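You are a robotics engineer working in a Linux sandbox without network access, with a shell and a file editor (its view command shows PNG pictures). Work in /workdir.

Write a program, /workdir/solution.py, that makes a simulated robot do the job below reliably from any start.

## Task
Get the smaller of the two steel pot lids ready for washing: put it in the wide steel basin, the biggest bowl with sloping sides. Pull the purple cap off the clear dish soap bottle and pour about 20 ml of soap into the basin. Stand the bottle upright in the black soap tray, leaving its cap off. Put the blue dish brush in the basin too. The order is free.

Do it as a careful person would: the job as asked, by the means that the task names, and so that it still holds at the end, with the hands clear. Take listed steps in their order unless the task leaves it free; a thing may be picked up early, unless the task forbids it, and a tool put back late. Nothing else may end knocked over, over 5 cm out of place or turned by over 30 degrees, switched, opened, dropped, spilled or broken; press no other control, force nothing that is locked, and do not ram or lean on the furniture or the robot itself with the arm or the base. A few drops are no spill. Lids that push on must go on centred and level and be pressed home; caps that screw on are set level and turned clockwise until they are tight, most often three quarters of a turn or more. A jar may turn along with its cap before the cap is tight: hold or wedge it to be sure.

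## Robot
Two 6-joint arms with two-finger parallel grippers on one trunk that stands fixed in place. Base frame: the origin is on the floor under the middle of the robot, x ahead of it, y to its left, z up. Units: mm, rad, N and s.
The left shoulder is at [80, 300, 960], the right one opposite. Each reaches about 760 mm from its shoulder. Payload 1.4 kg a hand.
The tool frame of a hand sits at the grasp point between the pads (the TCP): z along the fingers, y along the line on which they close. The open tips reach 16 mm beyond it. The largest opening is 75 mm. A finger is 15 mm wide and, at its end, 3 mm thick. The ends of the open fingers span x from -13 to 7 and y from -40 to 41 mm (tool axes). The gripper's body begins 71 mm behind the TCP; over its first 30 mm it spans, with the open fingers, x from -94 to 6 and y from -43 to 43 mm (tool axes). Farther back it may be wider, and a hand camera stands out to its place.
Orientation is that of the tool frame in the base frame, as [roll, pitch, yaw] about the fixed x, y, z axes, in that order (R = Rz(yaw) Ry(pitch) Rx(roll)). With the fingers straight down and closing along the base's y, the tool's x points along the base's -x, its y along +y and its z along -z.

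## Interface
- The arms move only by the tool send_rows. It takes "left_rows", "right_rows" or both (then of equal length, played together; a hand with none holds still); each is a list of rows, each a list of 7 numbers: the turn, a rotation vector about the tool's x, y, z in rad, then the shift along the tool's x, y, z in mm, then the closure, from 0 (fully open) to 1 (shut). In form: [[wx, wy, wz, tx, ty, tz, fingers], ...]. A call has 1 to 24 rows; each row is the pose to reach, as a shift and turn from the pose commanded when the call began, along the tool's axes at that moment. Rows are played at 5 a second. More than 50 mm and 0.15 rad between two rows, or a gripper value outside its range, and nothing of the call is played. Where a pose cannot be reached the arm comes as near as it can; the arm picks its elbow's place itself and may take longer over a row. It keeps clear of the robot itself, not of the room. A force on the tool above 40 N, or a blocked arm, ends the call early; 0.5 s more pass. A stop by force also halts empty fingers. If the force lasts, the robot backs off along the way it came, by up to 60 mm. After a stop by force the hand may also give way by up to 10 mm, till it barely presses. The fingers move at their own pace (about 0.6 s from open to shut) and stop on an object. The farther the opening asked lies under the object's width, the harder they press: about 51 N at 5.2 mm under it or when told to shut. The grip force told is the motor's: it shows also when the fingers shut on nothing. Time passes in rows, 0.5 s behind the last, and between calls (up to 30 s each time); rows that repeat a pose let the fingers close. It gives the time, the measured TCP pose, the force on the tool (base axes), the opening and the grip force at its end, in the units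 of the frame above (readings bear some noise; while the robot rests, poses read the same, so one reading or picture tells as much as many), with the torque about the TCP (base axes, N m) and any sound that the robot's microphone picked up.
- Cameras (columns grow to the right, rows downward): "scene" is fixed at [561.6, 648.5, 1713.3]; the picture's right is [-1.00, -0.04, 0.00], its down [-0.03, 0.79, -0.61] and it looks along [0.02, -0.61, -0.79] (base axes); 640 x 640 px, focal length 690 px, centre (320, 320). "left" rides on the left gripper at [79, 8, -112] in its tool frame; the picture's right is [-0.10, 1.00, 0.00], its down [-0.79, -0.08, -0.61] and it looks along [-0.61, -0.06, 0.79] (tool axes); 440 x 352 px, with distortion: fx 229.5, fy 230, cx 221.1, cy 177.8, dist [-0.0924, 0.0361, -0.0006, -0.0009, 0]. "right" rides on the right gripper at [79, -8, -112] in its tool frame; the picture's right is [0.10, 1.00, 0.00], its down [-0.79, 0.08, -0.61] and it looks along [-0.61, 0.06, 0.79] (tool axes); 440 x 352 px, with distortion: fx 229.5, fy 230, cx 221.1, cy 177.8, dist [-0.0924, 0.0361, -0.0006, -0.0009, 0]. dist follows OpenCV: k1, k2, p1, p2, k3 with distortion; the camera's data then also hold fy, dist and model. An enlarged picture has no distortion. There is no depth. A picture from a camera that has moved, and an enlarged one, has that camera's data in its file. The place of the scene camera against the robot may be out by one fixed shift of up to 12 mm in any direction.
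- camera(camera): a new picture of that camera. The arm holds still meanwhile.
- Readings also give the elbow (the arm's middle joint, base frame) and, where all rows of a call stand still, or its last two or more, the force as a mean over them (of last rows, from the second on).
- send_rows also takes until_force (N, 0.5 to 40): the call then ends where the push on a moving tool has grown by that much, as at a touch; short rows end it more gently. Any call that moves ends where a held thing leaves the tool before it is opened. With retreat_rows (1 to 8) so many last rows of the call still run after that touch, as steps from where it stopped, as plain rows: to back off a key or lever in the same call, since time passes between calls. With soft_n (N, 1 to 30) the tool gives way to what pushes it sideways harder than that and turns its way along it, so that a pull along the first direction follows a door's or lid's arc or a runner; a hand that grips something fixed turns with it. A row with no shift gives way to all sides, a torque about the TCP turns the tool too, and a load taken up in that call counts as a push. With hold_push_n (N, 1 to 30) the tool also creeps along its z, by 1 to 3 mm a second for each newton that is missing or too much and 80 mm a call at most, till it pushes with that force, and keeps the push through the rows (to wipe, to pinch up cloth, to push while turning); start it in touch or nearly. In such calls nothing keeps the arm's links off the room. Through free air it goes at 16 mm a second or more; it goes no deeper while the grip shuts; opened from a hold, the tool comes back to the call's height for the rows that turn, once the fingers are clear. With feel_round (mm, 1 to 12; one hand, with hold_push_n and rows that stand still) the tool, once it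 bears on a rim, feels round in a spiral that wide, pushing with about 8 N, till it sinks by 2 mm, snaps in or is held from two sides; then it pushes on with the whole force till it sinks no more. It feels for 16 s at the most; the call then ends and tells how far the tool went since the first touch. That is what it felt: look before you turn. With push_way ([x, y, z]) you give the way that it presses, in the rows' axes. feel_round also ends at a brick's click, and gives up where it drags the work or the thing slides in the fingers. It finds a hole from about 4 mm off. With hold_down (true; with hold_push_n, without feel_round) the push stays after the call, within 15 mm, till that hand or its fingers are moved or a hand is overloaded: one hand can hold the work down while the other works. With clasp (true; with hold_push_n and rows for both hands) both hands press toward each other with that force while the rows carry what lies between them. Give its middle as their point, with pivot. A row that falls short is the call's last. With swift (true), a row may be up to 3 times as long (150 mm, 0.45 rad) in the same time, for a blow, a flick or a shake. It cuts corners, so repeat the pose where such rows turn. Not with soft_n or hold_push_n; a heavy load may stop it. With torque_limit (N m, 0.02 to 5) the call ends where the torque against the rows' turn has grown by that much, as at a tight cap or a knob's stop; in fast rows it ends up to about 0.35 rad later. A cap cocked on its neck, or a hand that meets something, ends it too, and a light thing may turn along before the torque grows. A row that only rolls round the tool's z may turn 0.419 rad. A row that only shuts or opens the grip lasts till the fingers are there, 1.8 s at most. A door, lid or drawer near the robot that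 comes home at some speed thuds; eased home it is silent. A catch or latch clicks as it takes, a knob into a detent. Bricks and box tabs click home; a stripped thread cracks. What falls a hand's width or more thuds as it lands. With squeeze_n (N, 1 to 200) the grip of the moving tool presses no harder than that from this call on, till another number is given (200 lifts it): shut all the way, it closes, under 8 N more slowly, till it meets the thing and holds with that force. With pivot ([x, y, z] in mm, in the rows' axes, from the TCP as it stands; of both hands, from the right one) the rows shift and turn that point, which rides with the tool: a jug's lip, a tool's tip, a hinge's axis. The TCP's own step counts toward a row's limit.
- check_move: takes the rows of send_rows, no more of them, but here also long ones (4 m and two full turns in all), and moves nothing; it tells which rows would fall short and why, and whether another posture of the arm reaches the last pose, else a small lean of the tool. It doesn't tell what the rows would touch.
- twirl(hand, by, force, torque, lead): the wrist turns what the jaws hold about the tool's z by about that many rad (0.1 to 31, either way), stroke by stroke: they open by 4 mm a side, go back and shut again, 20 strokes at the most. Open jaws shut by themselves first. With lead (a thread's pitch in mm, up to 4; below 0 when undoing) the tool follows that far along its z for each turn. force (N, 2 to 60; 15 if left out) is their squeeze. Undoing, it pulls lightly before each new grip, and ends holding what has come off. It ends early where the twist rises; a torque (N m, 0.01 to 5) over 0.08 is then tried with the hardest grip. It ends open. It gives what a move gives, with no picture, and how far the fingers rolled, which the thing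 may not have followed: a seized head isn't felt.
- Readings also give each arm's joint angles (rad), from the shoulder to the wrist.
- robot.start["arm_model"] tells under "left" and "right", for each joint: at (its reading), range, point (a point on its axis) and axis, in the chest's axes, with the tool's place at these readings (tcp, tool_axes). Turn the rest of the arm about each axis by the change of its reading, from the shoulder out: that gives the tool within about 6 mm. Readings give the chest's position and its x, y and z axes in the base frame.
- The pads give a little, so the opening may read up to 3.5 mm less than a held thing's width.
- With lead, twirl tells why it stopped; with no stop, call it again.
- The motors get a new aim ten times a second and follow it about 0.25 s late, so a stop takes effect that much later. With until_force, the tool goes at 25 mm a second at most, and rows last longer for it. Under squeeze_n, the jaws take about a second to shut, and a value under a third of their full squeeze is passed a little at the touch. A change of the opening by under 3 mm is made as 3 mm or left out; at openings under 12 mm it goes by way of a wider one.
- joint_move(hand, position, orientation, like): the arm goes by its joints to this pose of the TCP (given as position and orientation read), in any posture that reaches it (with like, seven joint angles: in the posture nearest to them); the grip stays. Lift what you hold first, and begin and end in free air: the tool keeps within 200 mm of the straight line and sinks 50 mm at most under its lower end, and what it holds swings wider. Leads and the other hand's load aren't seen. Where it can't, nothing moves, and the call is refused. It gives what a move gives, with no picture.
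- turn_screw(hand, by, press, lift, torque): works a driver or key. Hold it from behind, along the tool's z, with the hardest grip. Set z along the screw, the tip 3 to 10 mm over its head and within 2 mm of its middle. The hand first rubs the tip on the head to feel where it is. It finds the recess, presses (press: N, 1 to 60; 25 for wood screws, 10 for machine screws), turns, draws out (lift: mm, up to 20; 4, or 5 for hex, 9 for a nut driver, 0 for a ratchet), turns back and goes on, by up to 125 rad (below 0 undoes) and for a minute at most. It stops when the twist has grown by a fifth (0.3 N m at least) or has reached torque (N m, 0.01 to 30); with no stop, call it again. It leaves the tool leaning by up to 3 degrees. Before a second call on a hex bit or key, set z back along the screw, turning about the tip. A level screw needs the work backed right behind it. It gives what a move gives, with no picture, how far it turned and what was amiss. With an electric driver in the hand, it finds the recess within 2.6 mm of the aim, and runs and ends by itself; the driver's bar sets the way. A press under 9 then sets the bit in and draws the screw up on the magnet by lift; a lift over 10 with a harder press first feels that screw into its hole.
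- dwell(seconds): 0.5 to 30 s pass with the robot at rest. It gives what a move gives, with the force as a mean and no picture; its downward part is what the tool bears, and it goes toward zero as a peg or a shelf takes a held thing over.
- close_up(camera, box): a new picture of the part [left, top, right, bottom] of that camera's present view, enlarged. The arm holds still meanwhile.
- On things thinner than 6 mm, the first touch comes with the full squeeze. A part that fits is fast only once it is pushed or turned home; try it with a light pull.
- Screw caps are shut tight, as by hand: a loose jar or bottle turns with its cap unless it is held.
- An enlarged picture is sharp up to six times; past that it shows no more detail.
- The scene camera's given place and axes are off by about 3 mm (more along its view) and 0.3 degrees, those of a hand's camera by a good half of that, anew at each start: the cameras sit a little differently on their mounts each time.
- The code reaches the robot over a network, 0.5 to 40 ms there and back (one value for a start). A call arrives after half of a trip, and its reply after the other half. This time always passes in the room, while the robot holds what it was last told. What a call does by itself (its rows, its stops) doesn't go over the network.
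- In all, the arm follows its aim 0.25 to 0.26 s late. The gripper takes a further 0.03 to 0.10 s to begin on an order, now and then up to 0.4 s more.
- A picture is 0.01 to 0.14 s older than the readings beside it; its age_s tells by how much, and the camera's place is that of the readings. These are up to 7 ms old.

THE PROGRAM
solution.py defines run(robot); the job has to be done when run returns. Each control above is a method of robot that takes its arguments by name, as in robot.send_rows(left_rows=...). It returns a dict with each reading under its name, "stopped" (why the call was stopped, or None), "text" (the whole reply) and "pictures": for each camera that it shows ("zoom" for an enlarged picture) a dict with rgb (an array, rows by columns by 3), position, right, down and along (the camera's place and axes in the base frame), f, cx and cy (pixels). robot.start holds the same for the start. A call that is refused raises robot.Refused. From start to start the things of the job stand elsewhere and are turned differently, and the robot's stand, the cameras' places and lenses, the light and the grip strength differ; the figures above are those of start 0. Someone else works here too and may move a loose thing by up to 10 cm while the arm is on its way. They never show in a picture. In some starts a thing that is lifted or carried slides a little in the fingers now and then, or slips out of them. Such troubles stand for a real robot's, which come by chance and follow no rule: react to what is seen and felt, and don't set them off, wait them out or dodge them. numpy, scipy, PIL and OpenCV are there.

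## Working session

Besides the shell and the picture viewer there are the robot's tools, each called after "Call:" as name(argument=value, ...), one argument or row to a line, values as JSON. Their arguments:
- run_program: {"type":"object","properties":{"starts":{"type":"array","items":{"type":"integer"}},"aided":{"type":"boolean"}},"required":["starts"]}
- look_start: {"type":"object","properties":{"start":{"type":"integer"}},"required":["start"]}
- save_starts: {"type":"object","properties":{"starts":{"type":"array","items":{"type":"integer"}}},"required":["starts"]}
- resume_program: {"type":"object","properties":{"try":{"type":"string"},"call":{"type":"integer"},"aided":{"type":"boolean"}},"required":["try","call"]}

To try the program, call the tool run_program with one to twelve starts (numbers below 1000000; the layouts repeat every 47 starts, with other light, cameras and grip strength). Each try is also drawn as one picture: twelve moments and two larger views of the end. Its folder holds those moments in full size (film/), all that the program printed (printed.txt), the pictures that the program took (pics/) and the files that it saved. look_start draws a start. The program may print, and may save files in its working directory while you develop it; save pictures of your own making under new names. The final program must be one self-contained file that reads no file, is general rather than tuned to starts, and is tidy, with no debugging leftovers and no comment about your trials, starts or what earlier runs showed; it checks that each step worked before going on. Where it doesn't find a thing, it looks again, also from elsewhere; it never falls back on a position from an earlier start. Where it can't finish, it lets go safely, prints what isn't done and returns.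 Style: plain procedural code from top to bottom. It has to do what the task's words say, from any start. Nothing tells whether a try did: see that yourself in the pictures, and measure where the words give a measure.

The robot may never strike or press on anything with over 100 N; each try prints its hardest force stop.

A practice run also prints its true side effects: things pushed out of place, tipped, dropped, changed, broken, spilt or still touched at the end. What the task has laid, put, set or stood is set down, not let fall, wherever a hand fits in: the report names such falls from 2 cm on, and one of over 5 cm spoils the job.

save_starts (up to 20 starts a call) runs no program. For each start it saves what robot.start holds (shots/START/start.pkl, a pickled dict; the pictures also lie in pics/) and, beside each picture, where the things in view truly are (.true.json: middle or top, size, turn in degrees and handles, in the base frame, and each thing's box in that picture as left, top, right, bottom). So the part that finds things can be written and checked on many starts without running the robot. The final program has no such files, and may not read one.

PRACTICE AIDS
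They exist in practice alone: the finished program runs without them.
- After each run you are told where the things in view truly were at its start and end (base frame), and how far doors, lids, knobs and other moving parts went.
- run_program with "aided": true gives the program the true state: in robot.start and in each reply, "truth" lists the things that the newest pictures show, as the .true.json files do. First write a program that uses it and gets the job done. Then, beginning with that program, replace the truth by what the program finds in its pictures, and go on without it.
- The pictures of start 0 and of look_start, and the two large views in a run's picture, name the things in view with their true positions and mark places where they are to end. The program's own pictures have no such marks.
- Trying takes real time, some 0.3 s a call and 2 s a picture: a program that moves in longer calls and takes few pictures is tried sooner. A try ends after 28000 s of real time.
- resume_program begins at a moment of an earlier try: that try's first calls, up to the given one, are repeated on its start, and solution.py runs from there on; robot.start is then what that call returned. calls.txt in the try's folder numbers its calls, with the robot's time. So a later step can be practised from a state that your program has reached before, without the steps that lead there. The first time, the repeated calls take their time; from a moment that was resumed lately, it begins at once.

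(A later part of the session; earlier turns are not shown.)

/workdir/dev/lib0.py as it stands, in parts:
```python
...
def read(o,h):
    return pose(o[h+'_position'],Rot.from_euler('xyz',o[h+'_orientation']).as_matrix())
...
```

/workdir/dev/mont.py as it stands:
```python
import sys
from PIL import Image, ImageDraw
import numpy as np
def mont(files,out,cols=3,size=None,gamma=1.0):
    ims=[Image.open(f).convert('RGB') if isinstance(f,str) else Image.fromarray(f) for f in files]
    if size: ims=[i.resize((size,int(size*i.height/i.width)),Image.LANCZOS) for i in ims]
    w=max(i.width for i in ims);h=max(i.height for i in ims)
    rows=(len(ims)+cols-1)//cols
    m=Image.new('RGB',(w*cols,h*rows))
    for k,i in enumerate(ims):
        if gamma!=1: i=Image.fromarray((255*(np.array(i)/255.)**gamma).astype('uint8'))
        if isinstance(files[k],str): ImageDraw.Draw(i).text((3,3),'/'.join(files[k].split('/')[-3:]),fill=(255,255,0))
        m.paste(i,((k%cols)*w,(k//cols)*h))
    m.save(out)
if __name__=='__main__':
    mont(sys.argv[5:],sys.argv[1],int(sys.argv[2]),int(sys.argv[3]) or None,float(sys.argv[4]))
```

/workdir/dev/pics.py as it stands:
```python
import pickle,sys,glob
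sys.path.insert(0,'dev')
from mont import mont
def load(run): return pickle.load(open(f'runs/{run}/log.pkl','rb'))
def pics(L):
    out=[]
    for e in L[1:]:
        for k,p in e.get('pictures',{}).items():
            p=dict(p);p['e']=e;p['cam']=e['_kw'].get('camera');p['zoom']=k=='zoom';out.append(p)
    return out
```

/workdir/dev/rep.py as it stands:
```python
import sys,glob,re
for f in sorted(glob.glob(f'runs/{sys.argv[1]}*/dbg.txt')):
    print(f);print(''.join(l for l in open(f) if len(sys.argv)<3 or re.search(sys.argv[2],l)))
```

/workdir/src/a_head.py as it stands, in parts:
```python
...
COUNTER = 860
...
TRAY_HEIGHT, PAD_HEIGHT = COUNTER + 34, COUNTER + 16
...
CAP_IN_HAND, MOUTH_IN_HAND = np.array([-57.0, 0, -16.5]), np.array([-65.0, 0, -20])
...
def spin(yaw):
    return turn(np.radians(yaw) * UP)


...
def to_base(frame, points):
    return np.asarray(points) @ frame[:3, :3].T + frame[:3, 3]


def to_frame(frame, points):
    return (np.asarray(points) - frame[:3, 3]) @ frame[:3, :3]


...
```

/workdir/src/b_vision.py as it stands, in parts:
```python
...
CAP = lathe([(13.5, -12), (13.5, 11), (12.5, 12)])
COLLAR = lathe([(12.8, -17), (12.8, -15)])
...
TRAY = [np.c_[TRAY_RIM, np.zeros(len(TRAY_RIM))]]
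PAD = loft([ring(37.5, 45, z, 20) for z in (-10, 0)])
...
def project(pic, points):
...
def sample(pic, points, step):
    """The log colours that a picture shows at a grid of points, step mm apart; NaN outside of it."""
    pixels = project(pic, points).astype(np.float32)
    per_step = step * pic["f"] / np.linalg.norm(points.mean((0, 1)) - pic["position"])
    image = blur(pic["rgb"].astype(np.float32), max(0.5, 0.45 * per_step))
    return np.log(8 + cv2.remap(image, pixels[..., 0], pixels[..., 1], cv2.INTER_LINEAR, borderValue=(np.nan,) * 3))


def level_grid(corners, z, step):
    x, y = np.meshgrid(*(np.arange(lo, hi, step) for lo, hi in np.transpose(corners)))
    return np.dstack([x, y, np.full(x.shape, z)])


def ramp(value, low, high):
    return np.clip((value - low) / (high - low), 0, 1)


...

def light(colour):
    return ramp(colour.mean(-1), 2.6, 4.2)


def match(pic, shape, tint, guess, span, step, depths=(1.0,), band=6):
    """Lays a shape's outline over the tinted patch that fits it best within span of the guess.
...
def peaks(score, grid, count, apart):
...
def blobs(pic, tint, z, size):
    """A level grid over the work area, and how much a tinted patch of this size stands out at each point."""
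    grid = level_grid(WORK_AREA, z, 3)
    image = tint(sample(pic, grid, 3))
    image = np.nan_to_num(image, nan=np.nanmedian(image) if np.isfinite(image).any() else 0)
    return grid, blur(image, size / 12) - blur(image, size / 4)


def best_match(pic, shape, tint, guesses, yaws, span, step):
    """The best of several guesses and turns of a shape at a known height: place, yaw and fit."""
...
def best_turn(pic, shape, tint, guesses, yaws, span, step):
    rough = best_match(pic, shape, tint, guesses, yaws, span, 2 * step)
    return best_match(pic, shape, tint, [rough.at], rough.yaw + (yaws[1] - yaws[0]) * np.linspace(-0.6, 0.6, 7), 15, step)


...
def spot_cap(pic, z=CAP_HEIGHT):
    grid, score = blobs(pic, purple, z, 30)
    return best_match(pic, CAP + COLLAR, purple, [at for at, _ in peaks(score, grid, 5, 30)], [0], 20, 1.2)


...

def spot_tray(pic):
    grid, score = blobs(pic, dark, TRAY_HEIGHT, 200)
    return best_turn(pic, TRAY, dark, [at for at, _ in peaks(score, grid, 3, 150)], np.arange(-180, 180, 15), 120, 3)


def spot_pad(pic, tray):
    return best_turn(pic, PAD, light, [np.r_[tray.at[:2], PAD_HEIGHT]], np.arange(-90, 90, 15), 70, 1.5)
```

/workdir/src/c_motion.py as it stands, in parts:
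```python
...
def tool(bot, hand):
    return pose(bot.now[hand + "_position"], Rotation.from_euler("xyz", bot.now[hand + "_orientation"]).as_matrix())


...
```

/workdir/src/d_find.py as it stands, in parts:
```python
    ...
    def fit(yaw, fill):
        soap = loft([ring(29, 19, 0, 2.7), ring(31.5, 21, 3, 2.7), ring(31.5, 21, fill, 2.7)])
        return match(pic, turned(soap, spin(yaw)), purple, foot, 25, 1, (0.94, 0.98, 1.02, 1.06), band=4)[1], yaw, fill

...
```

Call:
run_program(
  starts=[35,11,22,24],
  aided=true,
)

```text
start 35: the program ran to its end; ended at 200 s after 120 calls; force stops 0; side effects: none; picture: runs/015_start35/film.png
truly, at the start (base frame, mm): small steel lid middle [680.0, 432.0, 887.0], turned 114.0 degrees; steel basin middle [755.0, 154.0, 905.0], turned 83.0 degrees; dish soap bottle middle [655.0, -43.0, 942.0], turned 10.0 degrees; black soap tray top [720.0, -270.0, 863.0], turned 180.0 degrees; dish brush middle [720.0, -130.0, 880.0], turned -180.0 degrees; soap tray middle [725.0, -269.0, 877.0], turned 180.0 degrees; scouring pad middle [746.0, -279.0, 870.0]; kitchen scale tare button middle [664.0, 675.0, 879.0], slid to -0.0 (shut 0.0, open 2.0); bottle cap middle [655.0, -43.0, 1015.0], turned 10.0 degrees
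truly, at the end (base frame, mm): small steel lid middle [680.0, 432.0, 887.0], turned 114.0 degrees; steel basin middle [755.0, 154.0, 905.0], turned 83.0 degrees; dish soap bottle middle [663.0, -314.0, 945.0], turned 55.0 degrees; black soap tray top [719.0, -272.0, 863.0], turned -179.0 degrees; dish brush middle [720.0, -130.0, 880.0], turned -180.0 degrees; bottle cap middle [633.0, 308.0, 872.0], turned 151.0 degrees; soap tray middle [724.0, -272.0, 877.0], turned -179.0 degrees; scouring pad middle [745.0, -281.0, 870.0]
truly, parts that move: kitchen scale tare button slides from 0 (shut) to 2 (open) mm: -0 at the start, -0 to -0 on the way, -0 at the end; top drawer slides from 0 (shut) to 515 (open) mm: -0 at the start, -0 to -0 on the way, -0 at the end; right low cupboard door turns from 0 (shut) to 108 (open) degrees: 0 at the start, 0 to 0 on the way, 0 at the end

start 11: the program ran to its end; ended at 188 s after 115 calls; force stops 0; side effects: none; picture: runs/015_start11/film.png
truly, at the start (base frame, mm): small steel lid middle [682.0, 379.0, 887.0], turned -32.0 degrees; steel basin middle [673.0, 83.0, 905.0], turned 86.0 degrees; dish soap bottle middle [705.0, -111.0, 942.0], turned 89.0 degrees; black soap tray top [670.0, -320.0, 863.0], turned 180.0 degrees; dish brush middle [670.0, -180.0, 880.0], turned -180.0 degrees; soap tray middle [675.0, -319.0, 877.0], turned 180.0 degrees; scouring pad middle [696.0, -329.0, 870.0]; bottle cap middle [705.0, -111.0, 1015.0], turned 89.0 degrees; kitchen scale middle [700.0, 680.0, 869.0], turned -90.0 degrees
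truly, at the end (base frame, mm): small steel lid middle [682.0, 379.0, 887.0], turned -32.0 degrees; steel basin middle [673.0, 83.0, 905.0], turned 86.0 degrees; dish soap bottle middle [614.0, -341.0, 945.0], turned 126.0 degrees; black soap tray top [670.0, -320.0, 863.0], turned -180.0 degrees; dish brush middle [670.0, -180.0, 880.0], turned -180.0 degrees; bottle cap middle [594.0, 217.0, 872.0], turned -117.0 degrees; soap tray middle [675.0, -319.0, 877.0], turned -180.0 degrees; scouring pad middle [696.0, -329.0, 870.0]
truly, parts that move: top drawer slides from 0 (shut) to 515 (open) mm: -0 at the start, -0 to -0 on the way, -0 at the end; second drawer slides from 0 (shut) to 515 (open) mm: 0 at the start, 0 to 0 on the way, 0 at the end; right low cupboard door turns from 0 (shut) to 108 (open) degrees: 0 at the start, 0 to 0 on the way, 0 at the end

start 22: the program ran to its end; ended at 187 s after 115 calls; force stops 0; side effects: none; picture: runs/015_start22/film.png
truly, at the start (base frame, mm): small steel lid middle [618.0, 408.0, 887.0], turned 14.0 degrees; steel basin middle [640.0, 110.0, 905.0], turned -180.0 degrees; dish soap bottle middle [657.0, -55.0, 942.0], turned -9.0 degrees; black soap tray top [620.0, -270.0, 863.0], turned 180.0 degrees; dish brush middle [620.0, -130.0, 880.0], turned -180.0 degrees; soap tray middle [625.0, -269.0, 877.0], turned 180.0 degrees; scouring pad middle [646.0, -279.0, 870.0]; kitchen scale middle [650.0, 730.0, 869.0], turned -90.0 degrees; bottle cap middle [657.0, -55.0, 1015.0], turned -9.0 degrees; steel tumbler middle [810.0, -400.0, 911.0], turned 180.0 degrees; top drawer middle [779.0, -145.0, 724.0], slid to -0.0 (shut 0.0, open 515.0)
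truly, at the end (base frame, mm): small steel lid middle [618.0, 408.0, 887.0], turned 14.0 degrees; steel basin middle [640.0, 110.0, 905.0], turned 180.0 degrees; dish soap bottle middle [574.0, -200.0, 945.0], turned -58.0 degrees; black soap tray top [610.0, -244.0, 863.0], turned 176.0 degrees; dish brush middle [620.0, -130.0, 880.0], turned -180.0 degrees; bottle cap middle [564.0, 244.0, 872.0], turned 147.0 degrees; soap tray middle [615.0, -244.0, 877.0], turned 176.0 degrees; scouring pad middle [641.0, -252.0, 870.0]
truly, parts that move: top drawer slides from 0 (shut) to 515 (open) mm: -0 at the start, -0 to -0 on the way, -0 at the end; second drawer slides from 0 (shut) to 515 (open) mm: 0 at the start, 0 to 0 on the way, 0 at the end; right low cupboard door turns from 0 (shut) to 108 (open) degrees: 0 at the start, 0 to 0 on the way, 0 at the end

start 24: the program ran to its end; ended at 186 s after 113 calls; force stops 0; side effects: dish soap tipped; picture: runs/015_start24/film.png
truly, at the start (base frame, mm): small steel lid middle [628.0, 422.0, 887.0], turned 0.0 degrees; steel basin middle [720.0, 179.0, 905.0], turned -88.0 degrees; dish soap bottle middle [639.0, -59.0, 942.0], turned -19.0 degrees; black soap tray top [670.0, -270.0, 863.0], turned 180.0 degrees; dish brush middle [670.0, -130.0, 880.0], turned -180.0 degrees; soap tray middle [675.0, -269.0, 877.0], turned 180.0 degrees; scouring pad middle [696.0, -279.0, 870.0]; kitchen scale tare button middle [614.0, 675.0, 879.0], slid to -0.0 (shut 0.0, open 2.0); bottle cap middle [639.0, -59.0, 1015.0], turned -19.0 degrees; kitchen scale middle [700.0, 730.0, 869.0], turned -90.0 degrees
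truly, at the end (base frame, mm): small steel lid middle [631.0, 429.0, 887.0], turned -1.0 degrees; steel basin middle [720.0, 179.0, 905.0], turned -88.0 degrees; dish soap bottle middle [594.0, -231.0, 900.0], turned -3.0 degrees; black soap tray top [653.0, -251.0, 863.0], turned 176.0 degrees; dish brush middle [670.0, -130.0, 880.0], turned 180.0 degrees; bottle cap middle [559.0, -156.0, 905.0], turned 17.0 degrees; soap tray middle [658.0, -251.0, 877.0], turned 176.0 degrees; scouring pad middle [684.0, -266.0, 870.0]
truly, parts that move: kitchen scale tare button slides from 0 (shut) to 2 (open) mm: -0 at the start, -0 to -0 on the way, -0 at the end; top drawer slides from 0 (shut) to 515 (open) mm: -0 at the start, -0 to -0 on the way, -0 at the end; second drawer slides from 0 (shut) to 515 (open) mm: 0 at the start, 0 to 0 on the way, 0 at the end; right low cupboard door turns from 0 (shut) to 108 (open) degrees: 0 at the start, 0 to 0 on the way, 0 at the end
  [35] STOP stopped in row 3 (left hand): the held thing left the tool; the commanded pose is now the measured one
```

```bash
cd /workdir; python3 dev/rep.py 015 'pour|later|basin \[7?6?.*\] \[|mouth|tray|pad|pull|width|lower' | grep -v ' 0.0 [89]'; python3 - <<'E'
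import sys;sys.path.insert(0,'dev')
from pics import *
import numpy as np
exec(open('src/a_head.py').read()+open('src/b_vision.py').read())
def rect(p,c,z):
    g=level_grid([np.array(c)-110,np.array(c)+110],z,1);return np.nan_to_num(np.exp(sample(p,g,1))-8).clip(0,255).astype('uint8')
ims=[]
for s in (35,11,22,24):
    P=[p for p in pics(load(f'015_start{s}')) if 'pour' in p['e']['_from'] and p['cam']=='left']
    T={t['name']:t for t in P[0]['e']['truth']};c=T['steel basin']['centre'][:2]
    Z=P[1:];k=[int(round(x)) for x in np.linspace(2,len(Z)-3,6)]+[-2]
    ims+=[rect(Z[i],c,866) for i in k]
mont(ims,'view/a.png',7,None,0.9)
E
```

```text
runs/015_start11/dbg.txt
[16] bottle width 62.5
[30] cap width 25.5
[32] pull 1.6 25.5 62.2 [-3.3, 1.2, -5.3]
[33] pull 3.3 25.5 62.2 [-6.5, 2.8, -9.3]
[34] pull 76.8 25.5 62.2 [-0.9, -0.3, -4.0]
[49] lower -18.98 [5.4 7.5 6.5 6.6 6.8 0.1 0.3]
[56] basin [673.   92.5 933. ] [ -5.   12.5 -18. ] 0.76
[56] mouth [  8.4 -23.6  75. ]
[70] pour 100.0 99.71 6.08 100
[72] pour 101.5 101.18 6.1 101
[74] pour 103.0 102.68 5.98 103
[76] pour 104.5 103.99 5.65 104
[78] pour 106.0 105.52 16.76 106
[80] pour 107.5 106.94 16.77 107
[82] pour 109.0 108.24 16.67 108
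[84] pour 110.5 109.71 16.37 110
[86] pour 112.0 111.29 22.45 111
[88] pour 113.5 112.76 27.13 113
[90] later 24.83
[94] poured 26.51
[98] find tray [ 681.9 -321.6  894. ] -3.0 0.69
[99] pad [ 698.5 -329.   876. ] -3.0 0.88 ([696.0, -329.0, 870.0], None)
[110] lower -4.1 [6.4 7.2 3.5 0. ]

runs/015_start22/dbg.txt
[18] bottle width 41.4
[36] cap width 26.3
[38] pull 0.9 26.3 41.1 [-5.3, 3.2, -5.5]
[39] pull 43.0 25.5 41.1 [-2.5, 1.6, -3.1]
[40] pull 72.0 25.5 41.1 [-5.9, 3.9, -3.8]
[50] lower 10.22 [0.9 0.8 0.4]
[57] basin [661.5 107.5 975. ] [ 7.5  7.5 24. ] 0.67
[57] mouth [  9.3 -23.2  75. ]
[66] pour 92.5 92.25 3.05 91
[68] pour 94.0 93.67 3.24 93
[70] pour 95.5 94.95 2.68 94
[72] pour 97.0 96.59 2.23 95
[74] pour 98.5 97.93 10.26 97
[76] pour 100.0 99.51 10.89 98
[78] pour 101.5 100.83 11.61 99
[80] pour 103.0 102.41 12.37 101
[82] pour 104.5 103.75 20.61 102
[84] pour 106.0 105.4 21.01 104
[86] pour 107.5 106.62 21.22 105
[88] pour 109.0 108.03 21.17 106
[90] pour 110.5 109.29 27.07 107
[92] later 23.21
[96] poured 24.49
[100] find tray [ 670.1 -268.2  894. ] -126.0 0.41
[101] pad [ 659.2 -297.1  876. ] -3.0 0.79 ([646.0, -279.0, 870.0], None)
[111] lower 3.8 [7.8 0.4 0.5]

runs/015_start24/dbg.txt
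[16] bottle width 41.6
[32] cap width 23.1
[34] pull 1.5 22.8 40.9 [-4.4, 6.1, -5.6]
[35] pull 33.1 0.0 40.9 [-0.4, 0.1, 0.5]
[36] pull 46.0 0.0 40.9 [-4.5, 1.9, -3.7]
[49] lower -17.58 [7.2 8.  5.6 8.5 3.9 0.1]
[56] basin [721.  185.5 939. ] [  5.    7.5 -12. ] 0.77
[56] mouth [-40.7 -59.9  75. ]
[75] pour 107.5 106.89 2.44 101
[77] pour 109.0 108.77 10.63 103
[79] pour 110.5 110.25 16.89 104
[81] pour 112.0 111.33 23.04 105
[83] pour 113.5 112.84 26.78 106
[85] later 24.62
[89] poured 30.87
[93] find tray [ 716.1 -274.7  894. ] -138.0 0.42
[94] pad [ 689.7 -288.8  876. ] -3.0 0.81 ([696.0, -279.0, 870.0], None)
[108] lower -7.6 [ 1.1 17.4  9.   2.6  0.4]

runs/015_start35/dbg.txt
[16] bottle width 42.1
[31] cap width 25.4
[33] pull 1.6 25.4 41.7 [-6.7, 3.7, -6.9]
[34] pull 1.8 25.4 41.7 [-4.5, 2.0, -8.5]
[35] pull 76.2 25.4 41.7 [0.1, -1.3, -0.5]
[46] lower 1.32 [5.  6.  0.7 0.1]
[53] basin [766. 160. 975.] [20.  0. 24.] 0.77
[53] mouth [-55.5 -66.6  75. ]
[66] pour 100.0 99.7 1.69 97
[68] pour 101.5 101.25 2.51 99
[70] pour 103.0 102.75 2.46 100
[72] pour 104.5 104.2 2.27 102
[74] pour 106.0 105.57 13.28 103
[76] pour 107.5 107.04 13.63 105
[78] pour 109.0 108.83 13.55 106
[80] pour 110.5 110.03 13.26 108
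[82] pour 112.0 111.57 21.73 109
[84] pour 113.5 113.01 21.86 111
[86] pour 115.0 114.4 21.62 112
[88] pour 116.5 114.84 21.07 113
[90] pour 118.0 114.83 20.73 112
[92] later 19.86
[96] poured 20.4
[100] find tray [ 708.1 -228.7  894. ] 21.0 0.47
[101] pad [ 741.5 -275.9  876. ] -96.0 0.68 ([746.0, -279.0, 870.0], None)
[115] lower -2.7 [6.2 4.5 7.6 1.7 0.6]
```

View /workdir/view/a.png

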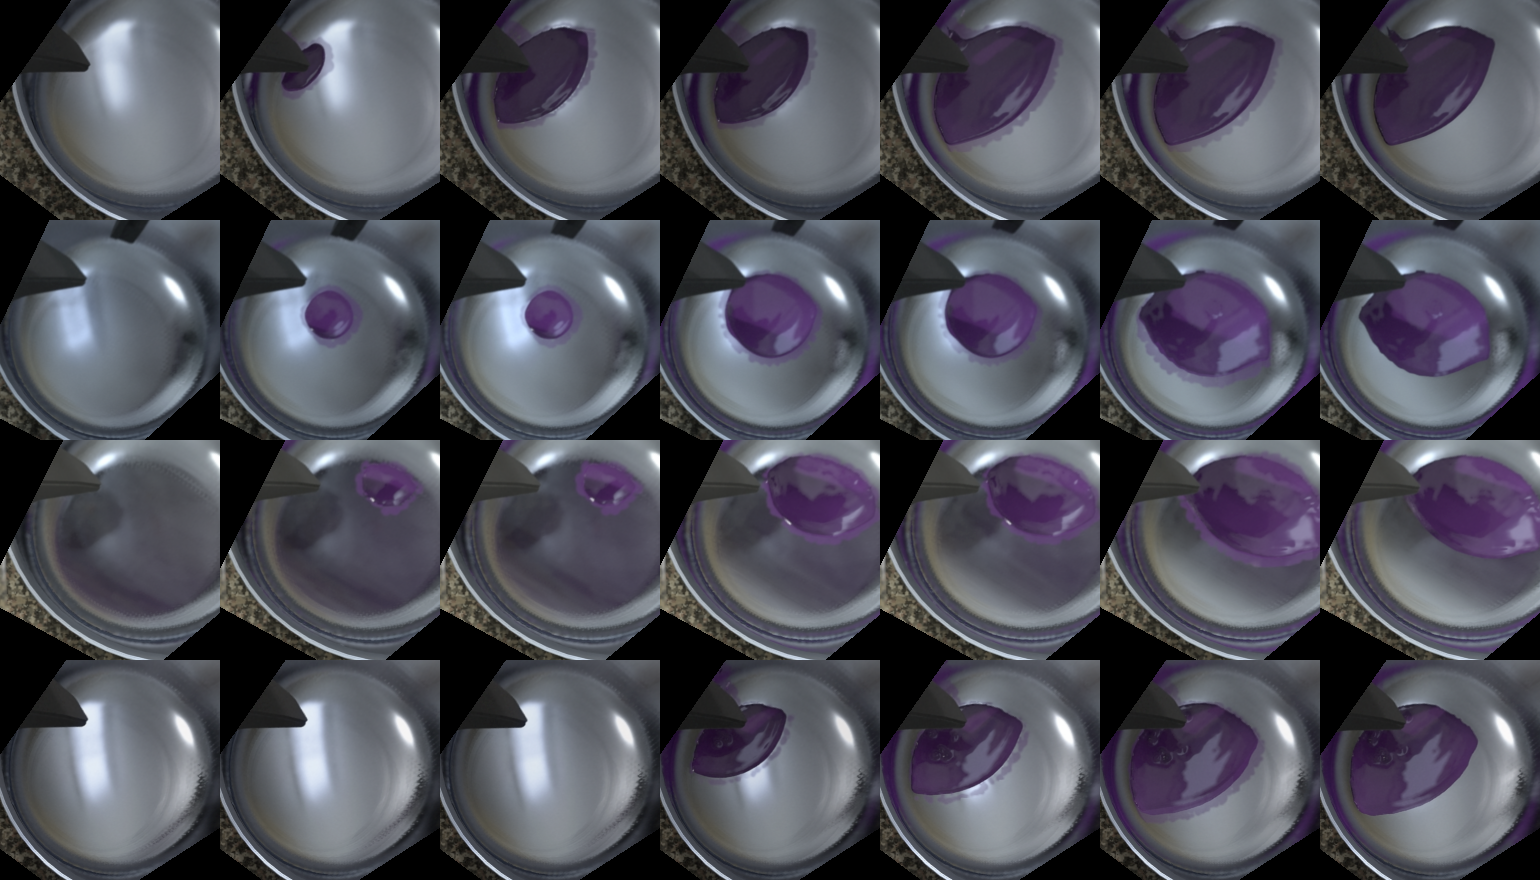

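```bash
cd /workdir; python3 - <<'E'
import sys;sys.path.insert(0,'dev')
from pics import *
import numpy as np,cv2
ims=[];b=[];c=[]
for r in ('015_start35','015_start11','015_start22','015_start24','013_start0'):
    P=pics(load(r))
    ims.append([p for p in P if 'bottle_turn' in p['e']['_from']][0]['rgb'][:,60:380])
    b.append(cv2.resize(P[-1]['rgb'][0:132,160:280],(320,352),interpolation=cv2.INTER_CUBIC))
    c.append(cv2.resize([p for p in P if 'pull_cap' in p['e']['_from']][-1]['rgb'][130:262,160:280],(320,352),interpolation=cv2.INTER_CUBIC))
mont(ims+b+c,'view/a.png',5,None,0.8)
E
```

```text
(no output)
```

View /workdir/view/a.png

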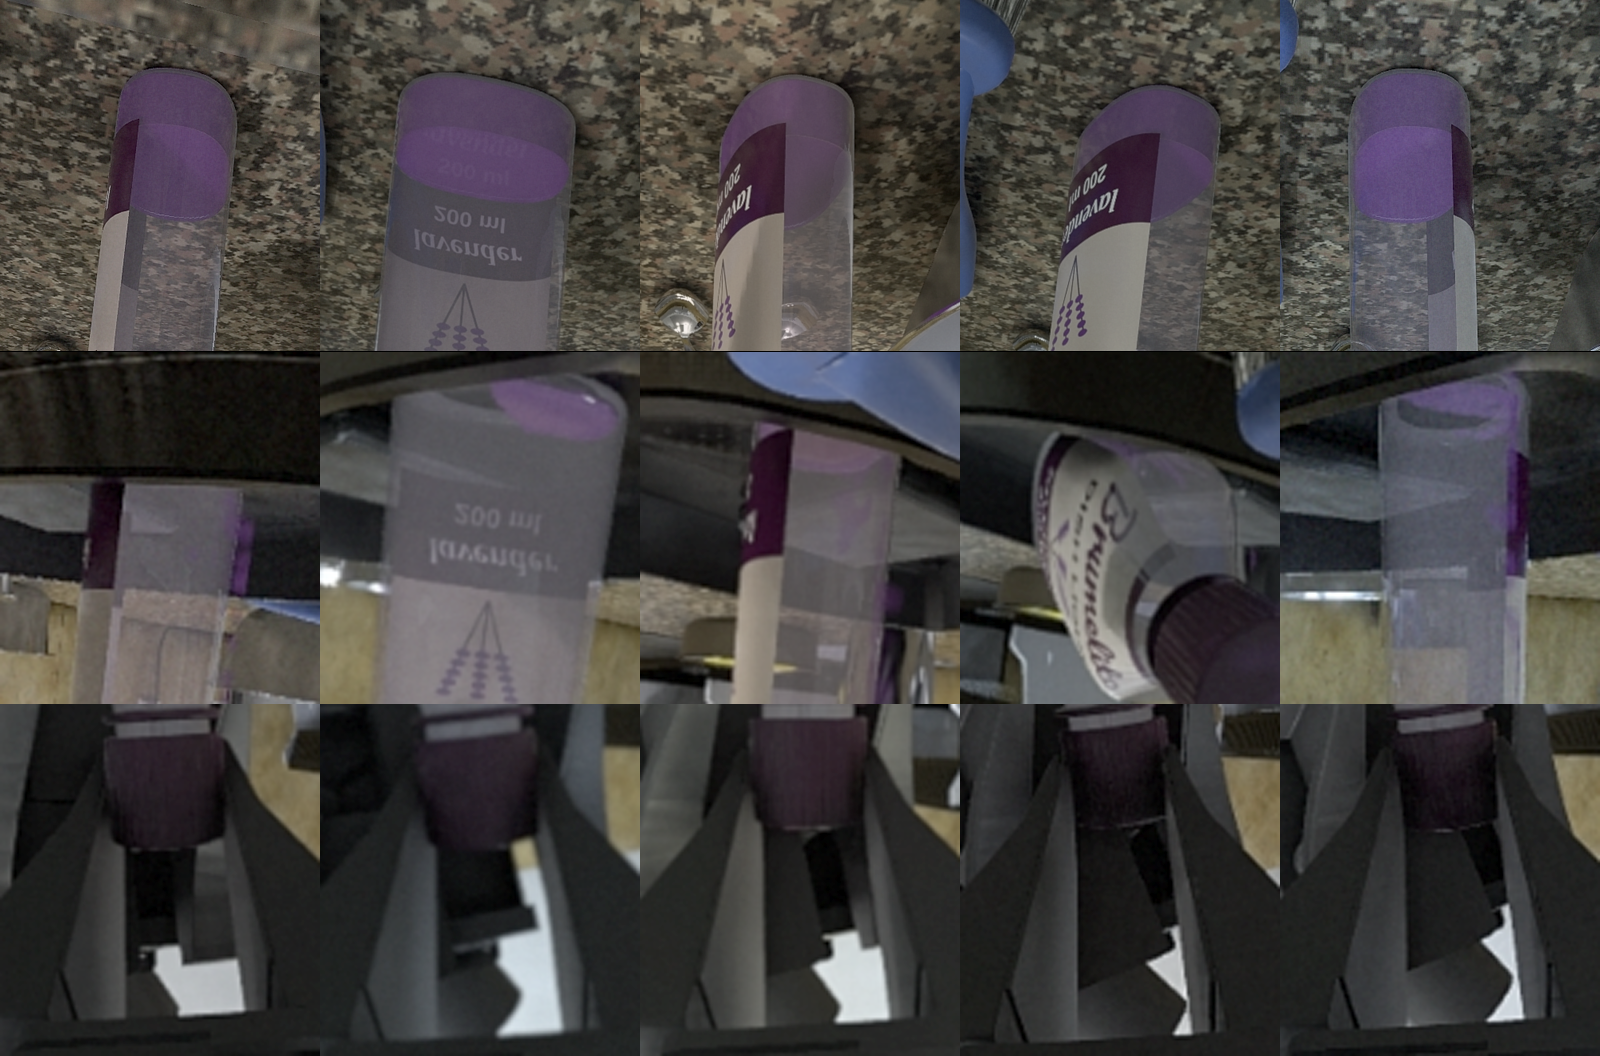

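```bash
cd /workdir
python3 - <<'E'
import sys;sys.path.insert(0,'dev')
from pics import *
import numpy as np,cv2
exec(open('src/a_head.py').read()+open('src/b_vision.py').read()+open('src/c_motion.py').read())
np.set_printoptions(precision=1,suppress=True,linewidth=200)
ims=[]
for r in ('015_start35','015_start11','015_start22','015_start24','013_start0'):
    L=load(r);P=[p for p in pics(L) if 'pull_cap' in p['e']['_from']]
    T=lambda e,h: tool(SimpleNamespace(now=e),h)
    g=to_base(T(P[1]['e'],'right'),CAP_IN_HAND)
    c=match(P[1],CAP+COLLAR,purple,g,25,.44,np.linspace(.85,1.15,11),band=5)[0]
    print(r,'cap in right',to_frame(T(P[1]['e'],'right'),c),'in left at look',to_frame(T(P[1]['e'],'left'),c))
    for e in L[P[1]['e']['_n']+1:P[2]['e']['_n']]: print('   ',e['_n'],to_frame(T(e,'left'),c),e['left_gripper_width'],T(e,'right')[:3,3]-T(P[1]['e'],'right')[:3,3])
    ims.append(P[1]['rgb'][:,60:380])
mont(ims,'view/a.png',5,None,0.7)
E
```

```text
015_start35 cap in right [-57.6  -6.1 -32.9] in left at look [-1.5 -3.3 47.2]
    29 [ 1.2 -2.2  8. ] 49.9 [0.1 0.  0.1]
    30 [ 2.2 -1.3  4.5] 49.9 [0.1 0.1 0.1]
    31 [4.6 1.3 3.3] 25.4 [ 2.1 -1.1  0.3]
015_start11 cap in right [-48.4  -0.1 -18.2] in left at look [ 0.4  5.5 46.7]
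    28 [-4.9  0.7  5.9] 50.0 [0.1 0.  0.1]
    29 [ 2.7 -1.5  5.2] 50.0 [0.1 0.  0.1]
    30 [ 3.5 -0.3  5.1] 25.5 [ 0.7 -0.4  0.5]
015_start22 cap in right [-52.9  -4.  -40.4] in left at look [ 3.3 -2.7 40.1]
    32 [ 4.7 -3.   4.6] 50.0 [ 0.4 -2.2 -0.8]
    33 [ 5.  -2.6  3.5] 50.0 [ 0.3 -2.3 -0.8]
    34 [ 5.  -2.4  3.1] 50.0 [ 0.2 -2.4 -1. ]
    35 [ 5.1 -1.9  2.6] 50.0 [ 0.  -2.4 -1.2]
    36 [5.6 3.2 0.3] 26.3 [ 0.7 -3.2 -2. ]
015_start24 cap in right [-33.7 -10.  -11.1] in left at look [ 1.6  3.8 49.8]
    28 [-3.7 -4.  14.2] 50.0 [ 5.  -8.1 -2.8]
    29 [-2.6 -5.  10.1] 50.0 [  6.8 -11.3  -3.7]
    30 [-1.7 -4.9  8.2] 49.7 [  7.7 -13.5  -4.7]
    31 [-1.7 -4.6  7.5] 49.7 [  7.5 -13.9  -5.1]
    32 [4.7 1.  2.1] 23.1 [  5.2 -11.   -4.6]
013_start0 cap in right [-47.9   5.6 -31. ] in left at look [-0.6  0.4 48. ]
    29 [-3.3 -2.5 12.9] 50.1 [ 4.  -7.6 -2.6]
    30 [-2.3 -3.7  8.8] 49.8 [  5.7 -10.7  -3.9]
    31 [-1.3 -4.7  6.2] 49.8 [  7.  -13.2  -4.4]
    32 [-0.8 -4.4  6.2] 49.8 [  7.1 -13.4  -4.6]
    33 [ 2.2 -1.4  3.2] 24.1 [  4.4 -10.   -4. ]
```

View /workdir/view/a.png

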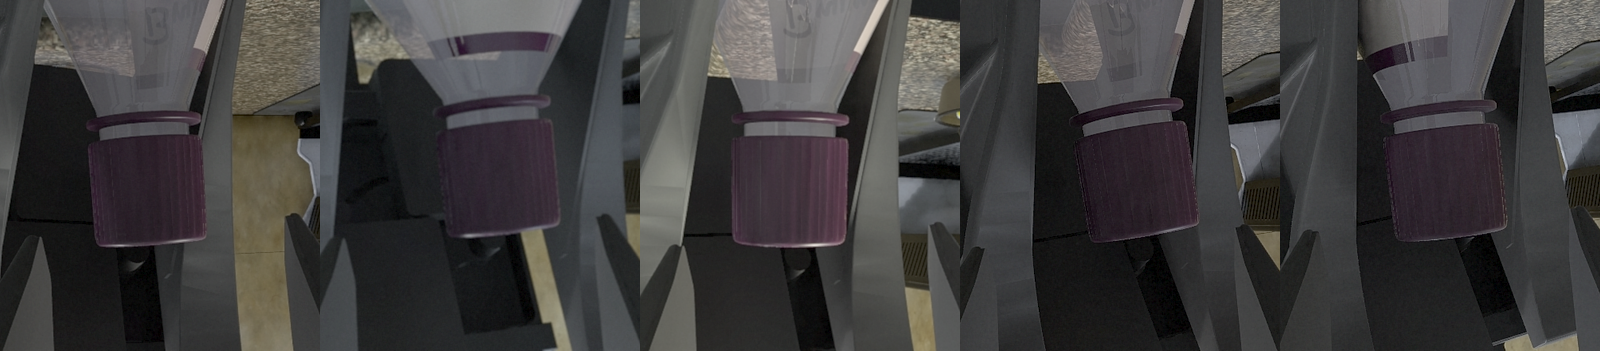

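```bash
cd /workdir; python3 - <<'E'
import sys;sys.path.insert(0,'dev')
from pics import *
import numpy as np,cv2
exec(open('src/a_head.py').read()+open('src/b_vision.py').read())
ims=[];b=[]
def rect(p,c,z):
    g=level_grid([c-[230,160],c+[230,160]],z,1.2);return np.nan_to_num(np.exp(sample(p,g,1.2))-8).clip(0,255).astype('uint8')
for r in ('015_start35','015_start11','015_start22','015_start24'):
    L=load(r);P=[p for p in pics(L) if 'stand_bottle' in p['e']['_from']]
    c=np.array([t for t in L[0]['truth'] if t['name']=='soap tray'][0]['centre'][:2])
    ims.append(rect(P[1],c,894))
mont(ims,'view/a.png',4,None,0.7)
E
```

```text
(no output)
```

View /workdir/view/a.png

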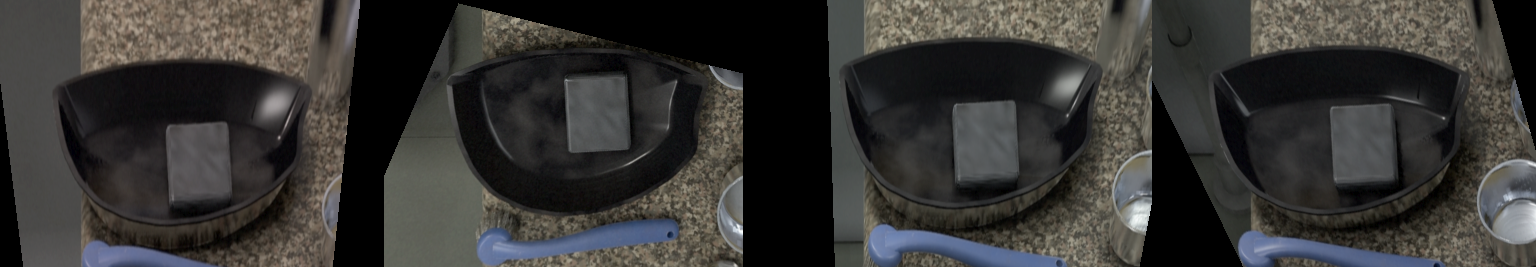

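```bash
cd /workdir; python3 - <<'E'
s=open('src/b_vision.py').read()
a=s.index('def spot_tray');
s=s[:a]+'''def spot_tray(pic):
    """The tray, and as its place the middle of the floor that the scouring pad leaves bare."""
    grid, score = blobs(pic, dark, PAD_HEIGHT, 200)
    pad = best_turn(pic, PAD, light, [at for at, _ in peaks(score, grid, 4, 120)], np.arange(-90, 90, 15), 120, 1.5)
    corners = PAD[0] @ spin(pad.yaw).T
    outline = cv2.convexHull(project(pic, pad.at + 1.15 * corners).astype(np.int32))
    without_pad = {**pic, "rgb": cv2.fillConvexPoly(pic["rgb"].copy(), outline, (24, 24, 24))}
    tray = best_turn(without_pad, TRAY, dark, [np.r_[pad.at[:2], TRAY_HEIGHT]], np.arange(-180, 180, 15), 90, 2.5)
    floor, taken = (cv2.convexHull(part[:, :2].astype(np.float32))
                    for part in (tray.at + 0.71 * TRAY[0] @ spin(tray.yaw).T, pad.at + corners))
    spots = level_grid([tray.at[:2] - 100, tray.at[:2] + 100], COUNTER + 3, 2).reshape(-1, 3)
    room = [min(cv2.pointPolygonTest(floor, at, True), -cv2.pointPolygonTest(taken, at, True)) for at in spots[:, :2].tolist()]
    return SimpleNamespace(at=spots[np.argmax(room)], yaw=tray.yaw, fit=min(tray.fit, pad.fit))
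'''
open('src/b_vision.py','w').write(s)
E
cat > dev/t10.py <<'E'
import sys,pickle,json,time,glob
sys.path.insert(0,'dev')
from pics import *
exec(open('src/a_head.py').read()+open('src/b_vision.py').read())
np.set_printoptions(precision=2,suppress=True,linewidth=200)
out=[];t0=time.time()
for i in range(50):
    s=pickle.load(open(f'shots/{i}/start.pkl','rb'));p=s['pictures']['scene']
    T={t['name']:t for t in json.load(open(f'shots/{i}/pics/000_scene.true.json'))['things']}
    f=spot_tray(p);c=spot_cap(p)
    out.append([i,*(f.at[:2]-T['soap tray']['centre'][:2]-(c.at[:2]-T['bottle cap']['centre'][:2])),f.yaw,f.fit])
out=np.array(out);bad=(np.hypot(*(out[:,1:3]-[-61,-16]).T)>14)|(abs(out[:,3])>8)
print(out[bad]);print(out[~bad].mean(0),out[~bad].std(0),out[~bad].min(0),time.time()-t0)
for r in ('015_start35','015_start11','015_start22','015_start24'):
    L=load(r);P=[p for p in pics(L) if 'stand_bottle' in p['e']['_from']]
    c=np.array([t for t in L[0]['truth'] if t['name']=='soap tray'][0]['centre'])
    f=spot_tray(P[0]);print(f.at-c,f.yaw,f.fit)
E
python3 dev/t10.py
```

```text
[[   1.    -68.92   40.51  159.      0.51]
 [   8.    -62.35  -10.32 -141.      0.41]
 [  19.    -55.5    -8.57  -15.      0.47]
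 [  21.    -61.5    -9.84 -141.      0.42]
 [  22.    -59.62   -9.62 -159.      0.36]
 [  24.     85.52   63.26 -141.      0.34]
 [  29.     80.61   70.03 -138.      0.35]
 [  30.    -56.47  -15.69  -12.      0.47]
 [  34.    -71.93   60.91  129.      0.39]
 [  35.    -59.84   -5.52 -141.      0.45]
 [  36.     81.77   70.32 -132.      0.38]
 [  39.    -53.85   -0.86 -165.      0.39]
 [  47.    -49.65    0.22 -165.      0.42]
 [  48.    -60.28   -8.61  -12.      0.44]]
[ 23.11 -61.45 -15.95  -0.92   0.6 ] [14.74  1.63  3.94  1.71  0.05] [  0.   -64.54 -29.28  -6.     0.42] 77.01601052284241
[-71.33  -5.29 -14.  ] -141.0 0.4092969596385956
[-57.04 -16.48 -14.  ] -3.0 0.6516029834747314
[ 52.28  57.43 -14.  ] -138.0 0.36002883315086365
[ 75.21  56.02 -14.  ] -138.0 0.361651211977005
```

```bash
cd /workdir; cat > dev/t11.py <<'E'
import sys,pickle,json,time,glob
sys.path.insert(0,'dev')
from pics import *
exec(open('src/a_head.py').read()+open('src/b_vision.py').read())
np.set_printoptions(precision=2,suppress=True,linewidth=200)
D=[]
for i in (1,8,19,21,22,24,29,30,34,35,36,39,47,48,0,3,4,11,14,33):
    s=pickle.load(open(f'shots/{i}/start.pkl','rb'));p=s['pictures']['scene']
    T={t['name']:t for t in json.load(open(f'shots/{i}/pics/000_scene.true.json'))['things']}
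    D.append((p,np.array(T['soap tray']['centre'][:2])))
for r in ('015_start35','015_start11','015_start22','015_start24'):
    L=load(r);P=[p for p in pics(L) if 'stand_bottle' in p['e']['_from']]
    D.append((P[0],np.array([t for t in L[0]['truth'] if t['name']=='soap tray'][0]['centre'][:2])))
def mk(lo,hi):
    def t(c):
        m=c.mean(-1);top=np.nanpercentile(m,75);return 1-ramp(m,top-lo,top-hi)
    return t
def grain(c):
    m=c[...,0]-c[...,2];return 1-ramp(c.mean(-1)+3*m,3.5,4.6)
for name,t in (('dark',dark),('a',mk(.9,.3)),('b',mk(.6,.1)),('grain',grain)):
  for step in (2,3.5):
    mar=[];fit=[]
    for p,c in D:
        g=[np.r_[c,894]]
        good=best_match(p,TRAY,t,g,[-7,0,7],40,step).fit
        bad=best_match(p,TRAY,t,g,np.r_[-180:-20:20,25:180:20],50,step).fit
        mar.append(good-bad);fit.append(good)
    mar=np.array(mar);print(name,step,'wrong',(mar<0).sum(),mar[-4:],np.median(mar).round(2),np.min(fit).round(2),np.median(fit).round(2))
E
python3 dev/t11.py
```

```text
dark 2 wrong 0 [0.19 0.23 0.23 0.17] 0.18 0.35 0.55
dark 3.5 wrong 6 [-0.05  0.28  0.   -0.05] 0.05 0.44 0.53
a 2 wrong 1 [0.17 0.25 0.26 0.17] 0.2 0.33 0.56
a 3.5 wrong 6 [-0.07  0.23  0.   -0.07] 0.03 0.41 0.51
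b 2 wrong 0 [0.18 0.1  0.22 0.1 ] 0.14 0.3 0.51
b 3.5 wrong 13 [-0.04  0.11 -0.03 -0.09] -0.02 0.35 0.44
grain 2 wrong 0 [0.3  0.28 0.33 0.24] 0.28 0.41 0.66
grain 3.5 wrong 0 [0.13 0.31 0.17 0.07] 0.15 0.49 0.62
```

```bash
cd /workdir; python3 - <<'E'
s=open('src/b_vision.py').read()
a=s.index('    corners = PAD[0] @ spin(pad.yaw).T');b=s.index('    floor, taken')
s=s[:a]+'''    tray = best_turn(pic, TRAY, black, [np.r_[pad.at[:2], TRAY_HEIGHT]], np.arange(-180, 180, 10), 80, 1.1)
'''+s[b:]
s=s.replace("pad.at + corners))","pad.at + PAD[0] @ spin(pad.yaw).T))").replace("blobs(pic, dark, PAD_HEIGHT, 200)","blobs(pic, black, PAD_HEIGHT, 200)")
s=s.replace('def light(colour):','''def black(colour):
    """Dark and without the warm tone of the counter."""
    return 1 - ramp(colour.mean(-1) + 3 * (colour[..., 0] - colour[..., 2]), 3.5, 4.6)


def light(colour):''')
open('src/b_vision.py','w').write(s)
E
python3 dev/t10.py
```

```text
[[ 35.   -62.11   0.74  -2.     0.68]
 [ 48.   -59.55  -5.12 -12.     0.33]]
[ 23.79 -62.32 -11.39  -1.38   0.61] [14.23  1.8   4.62  1.09  0.07] [  0.   -67.36 -22.37  -4.     0.42] 107.20190620422363
[-73.66  -3.33 -14.  ] -2.0 0.692114531993866
[-59.36 -14.67 -14.  ] 0.0 0.5659647583961487
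[-47.11 -29.18 -14.  ] -2.0 0.6663636565208435
[-66.4  -24.77 -14.  ] 0.0 0.6329799890518188
```

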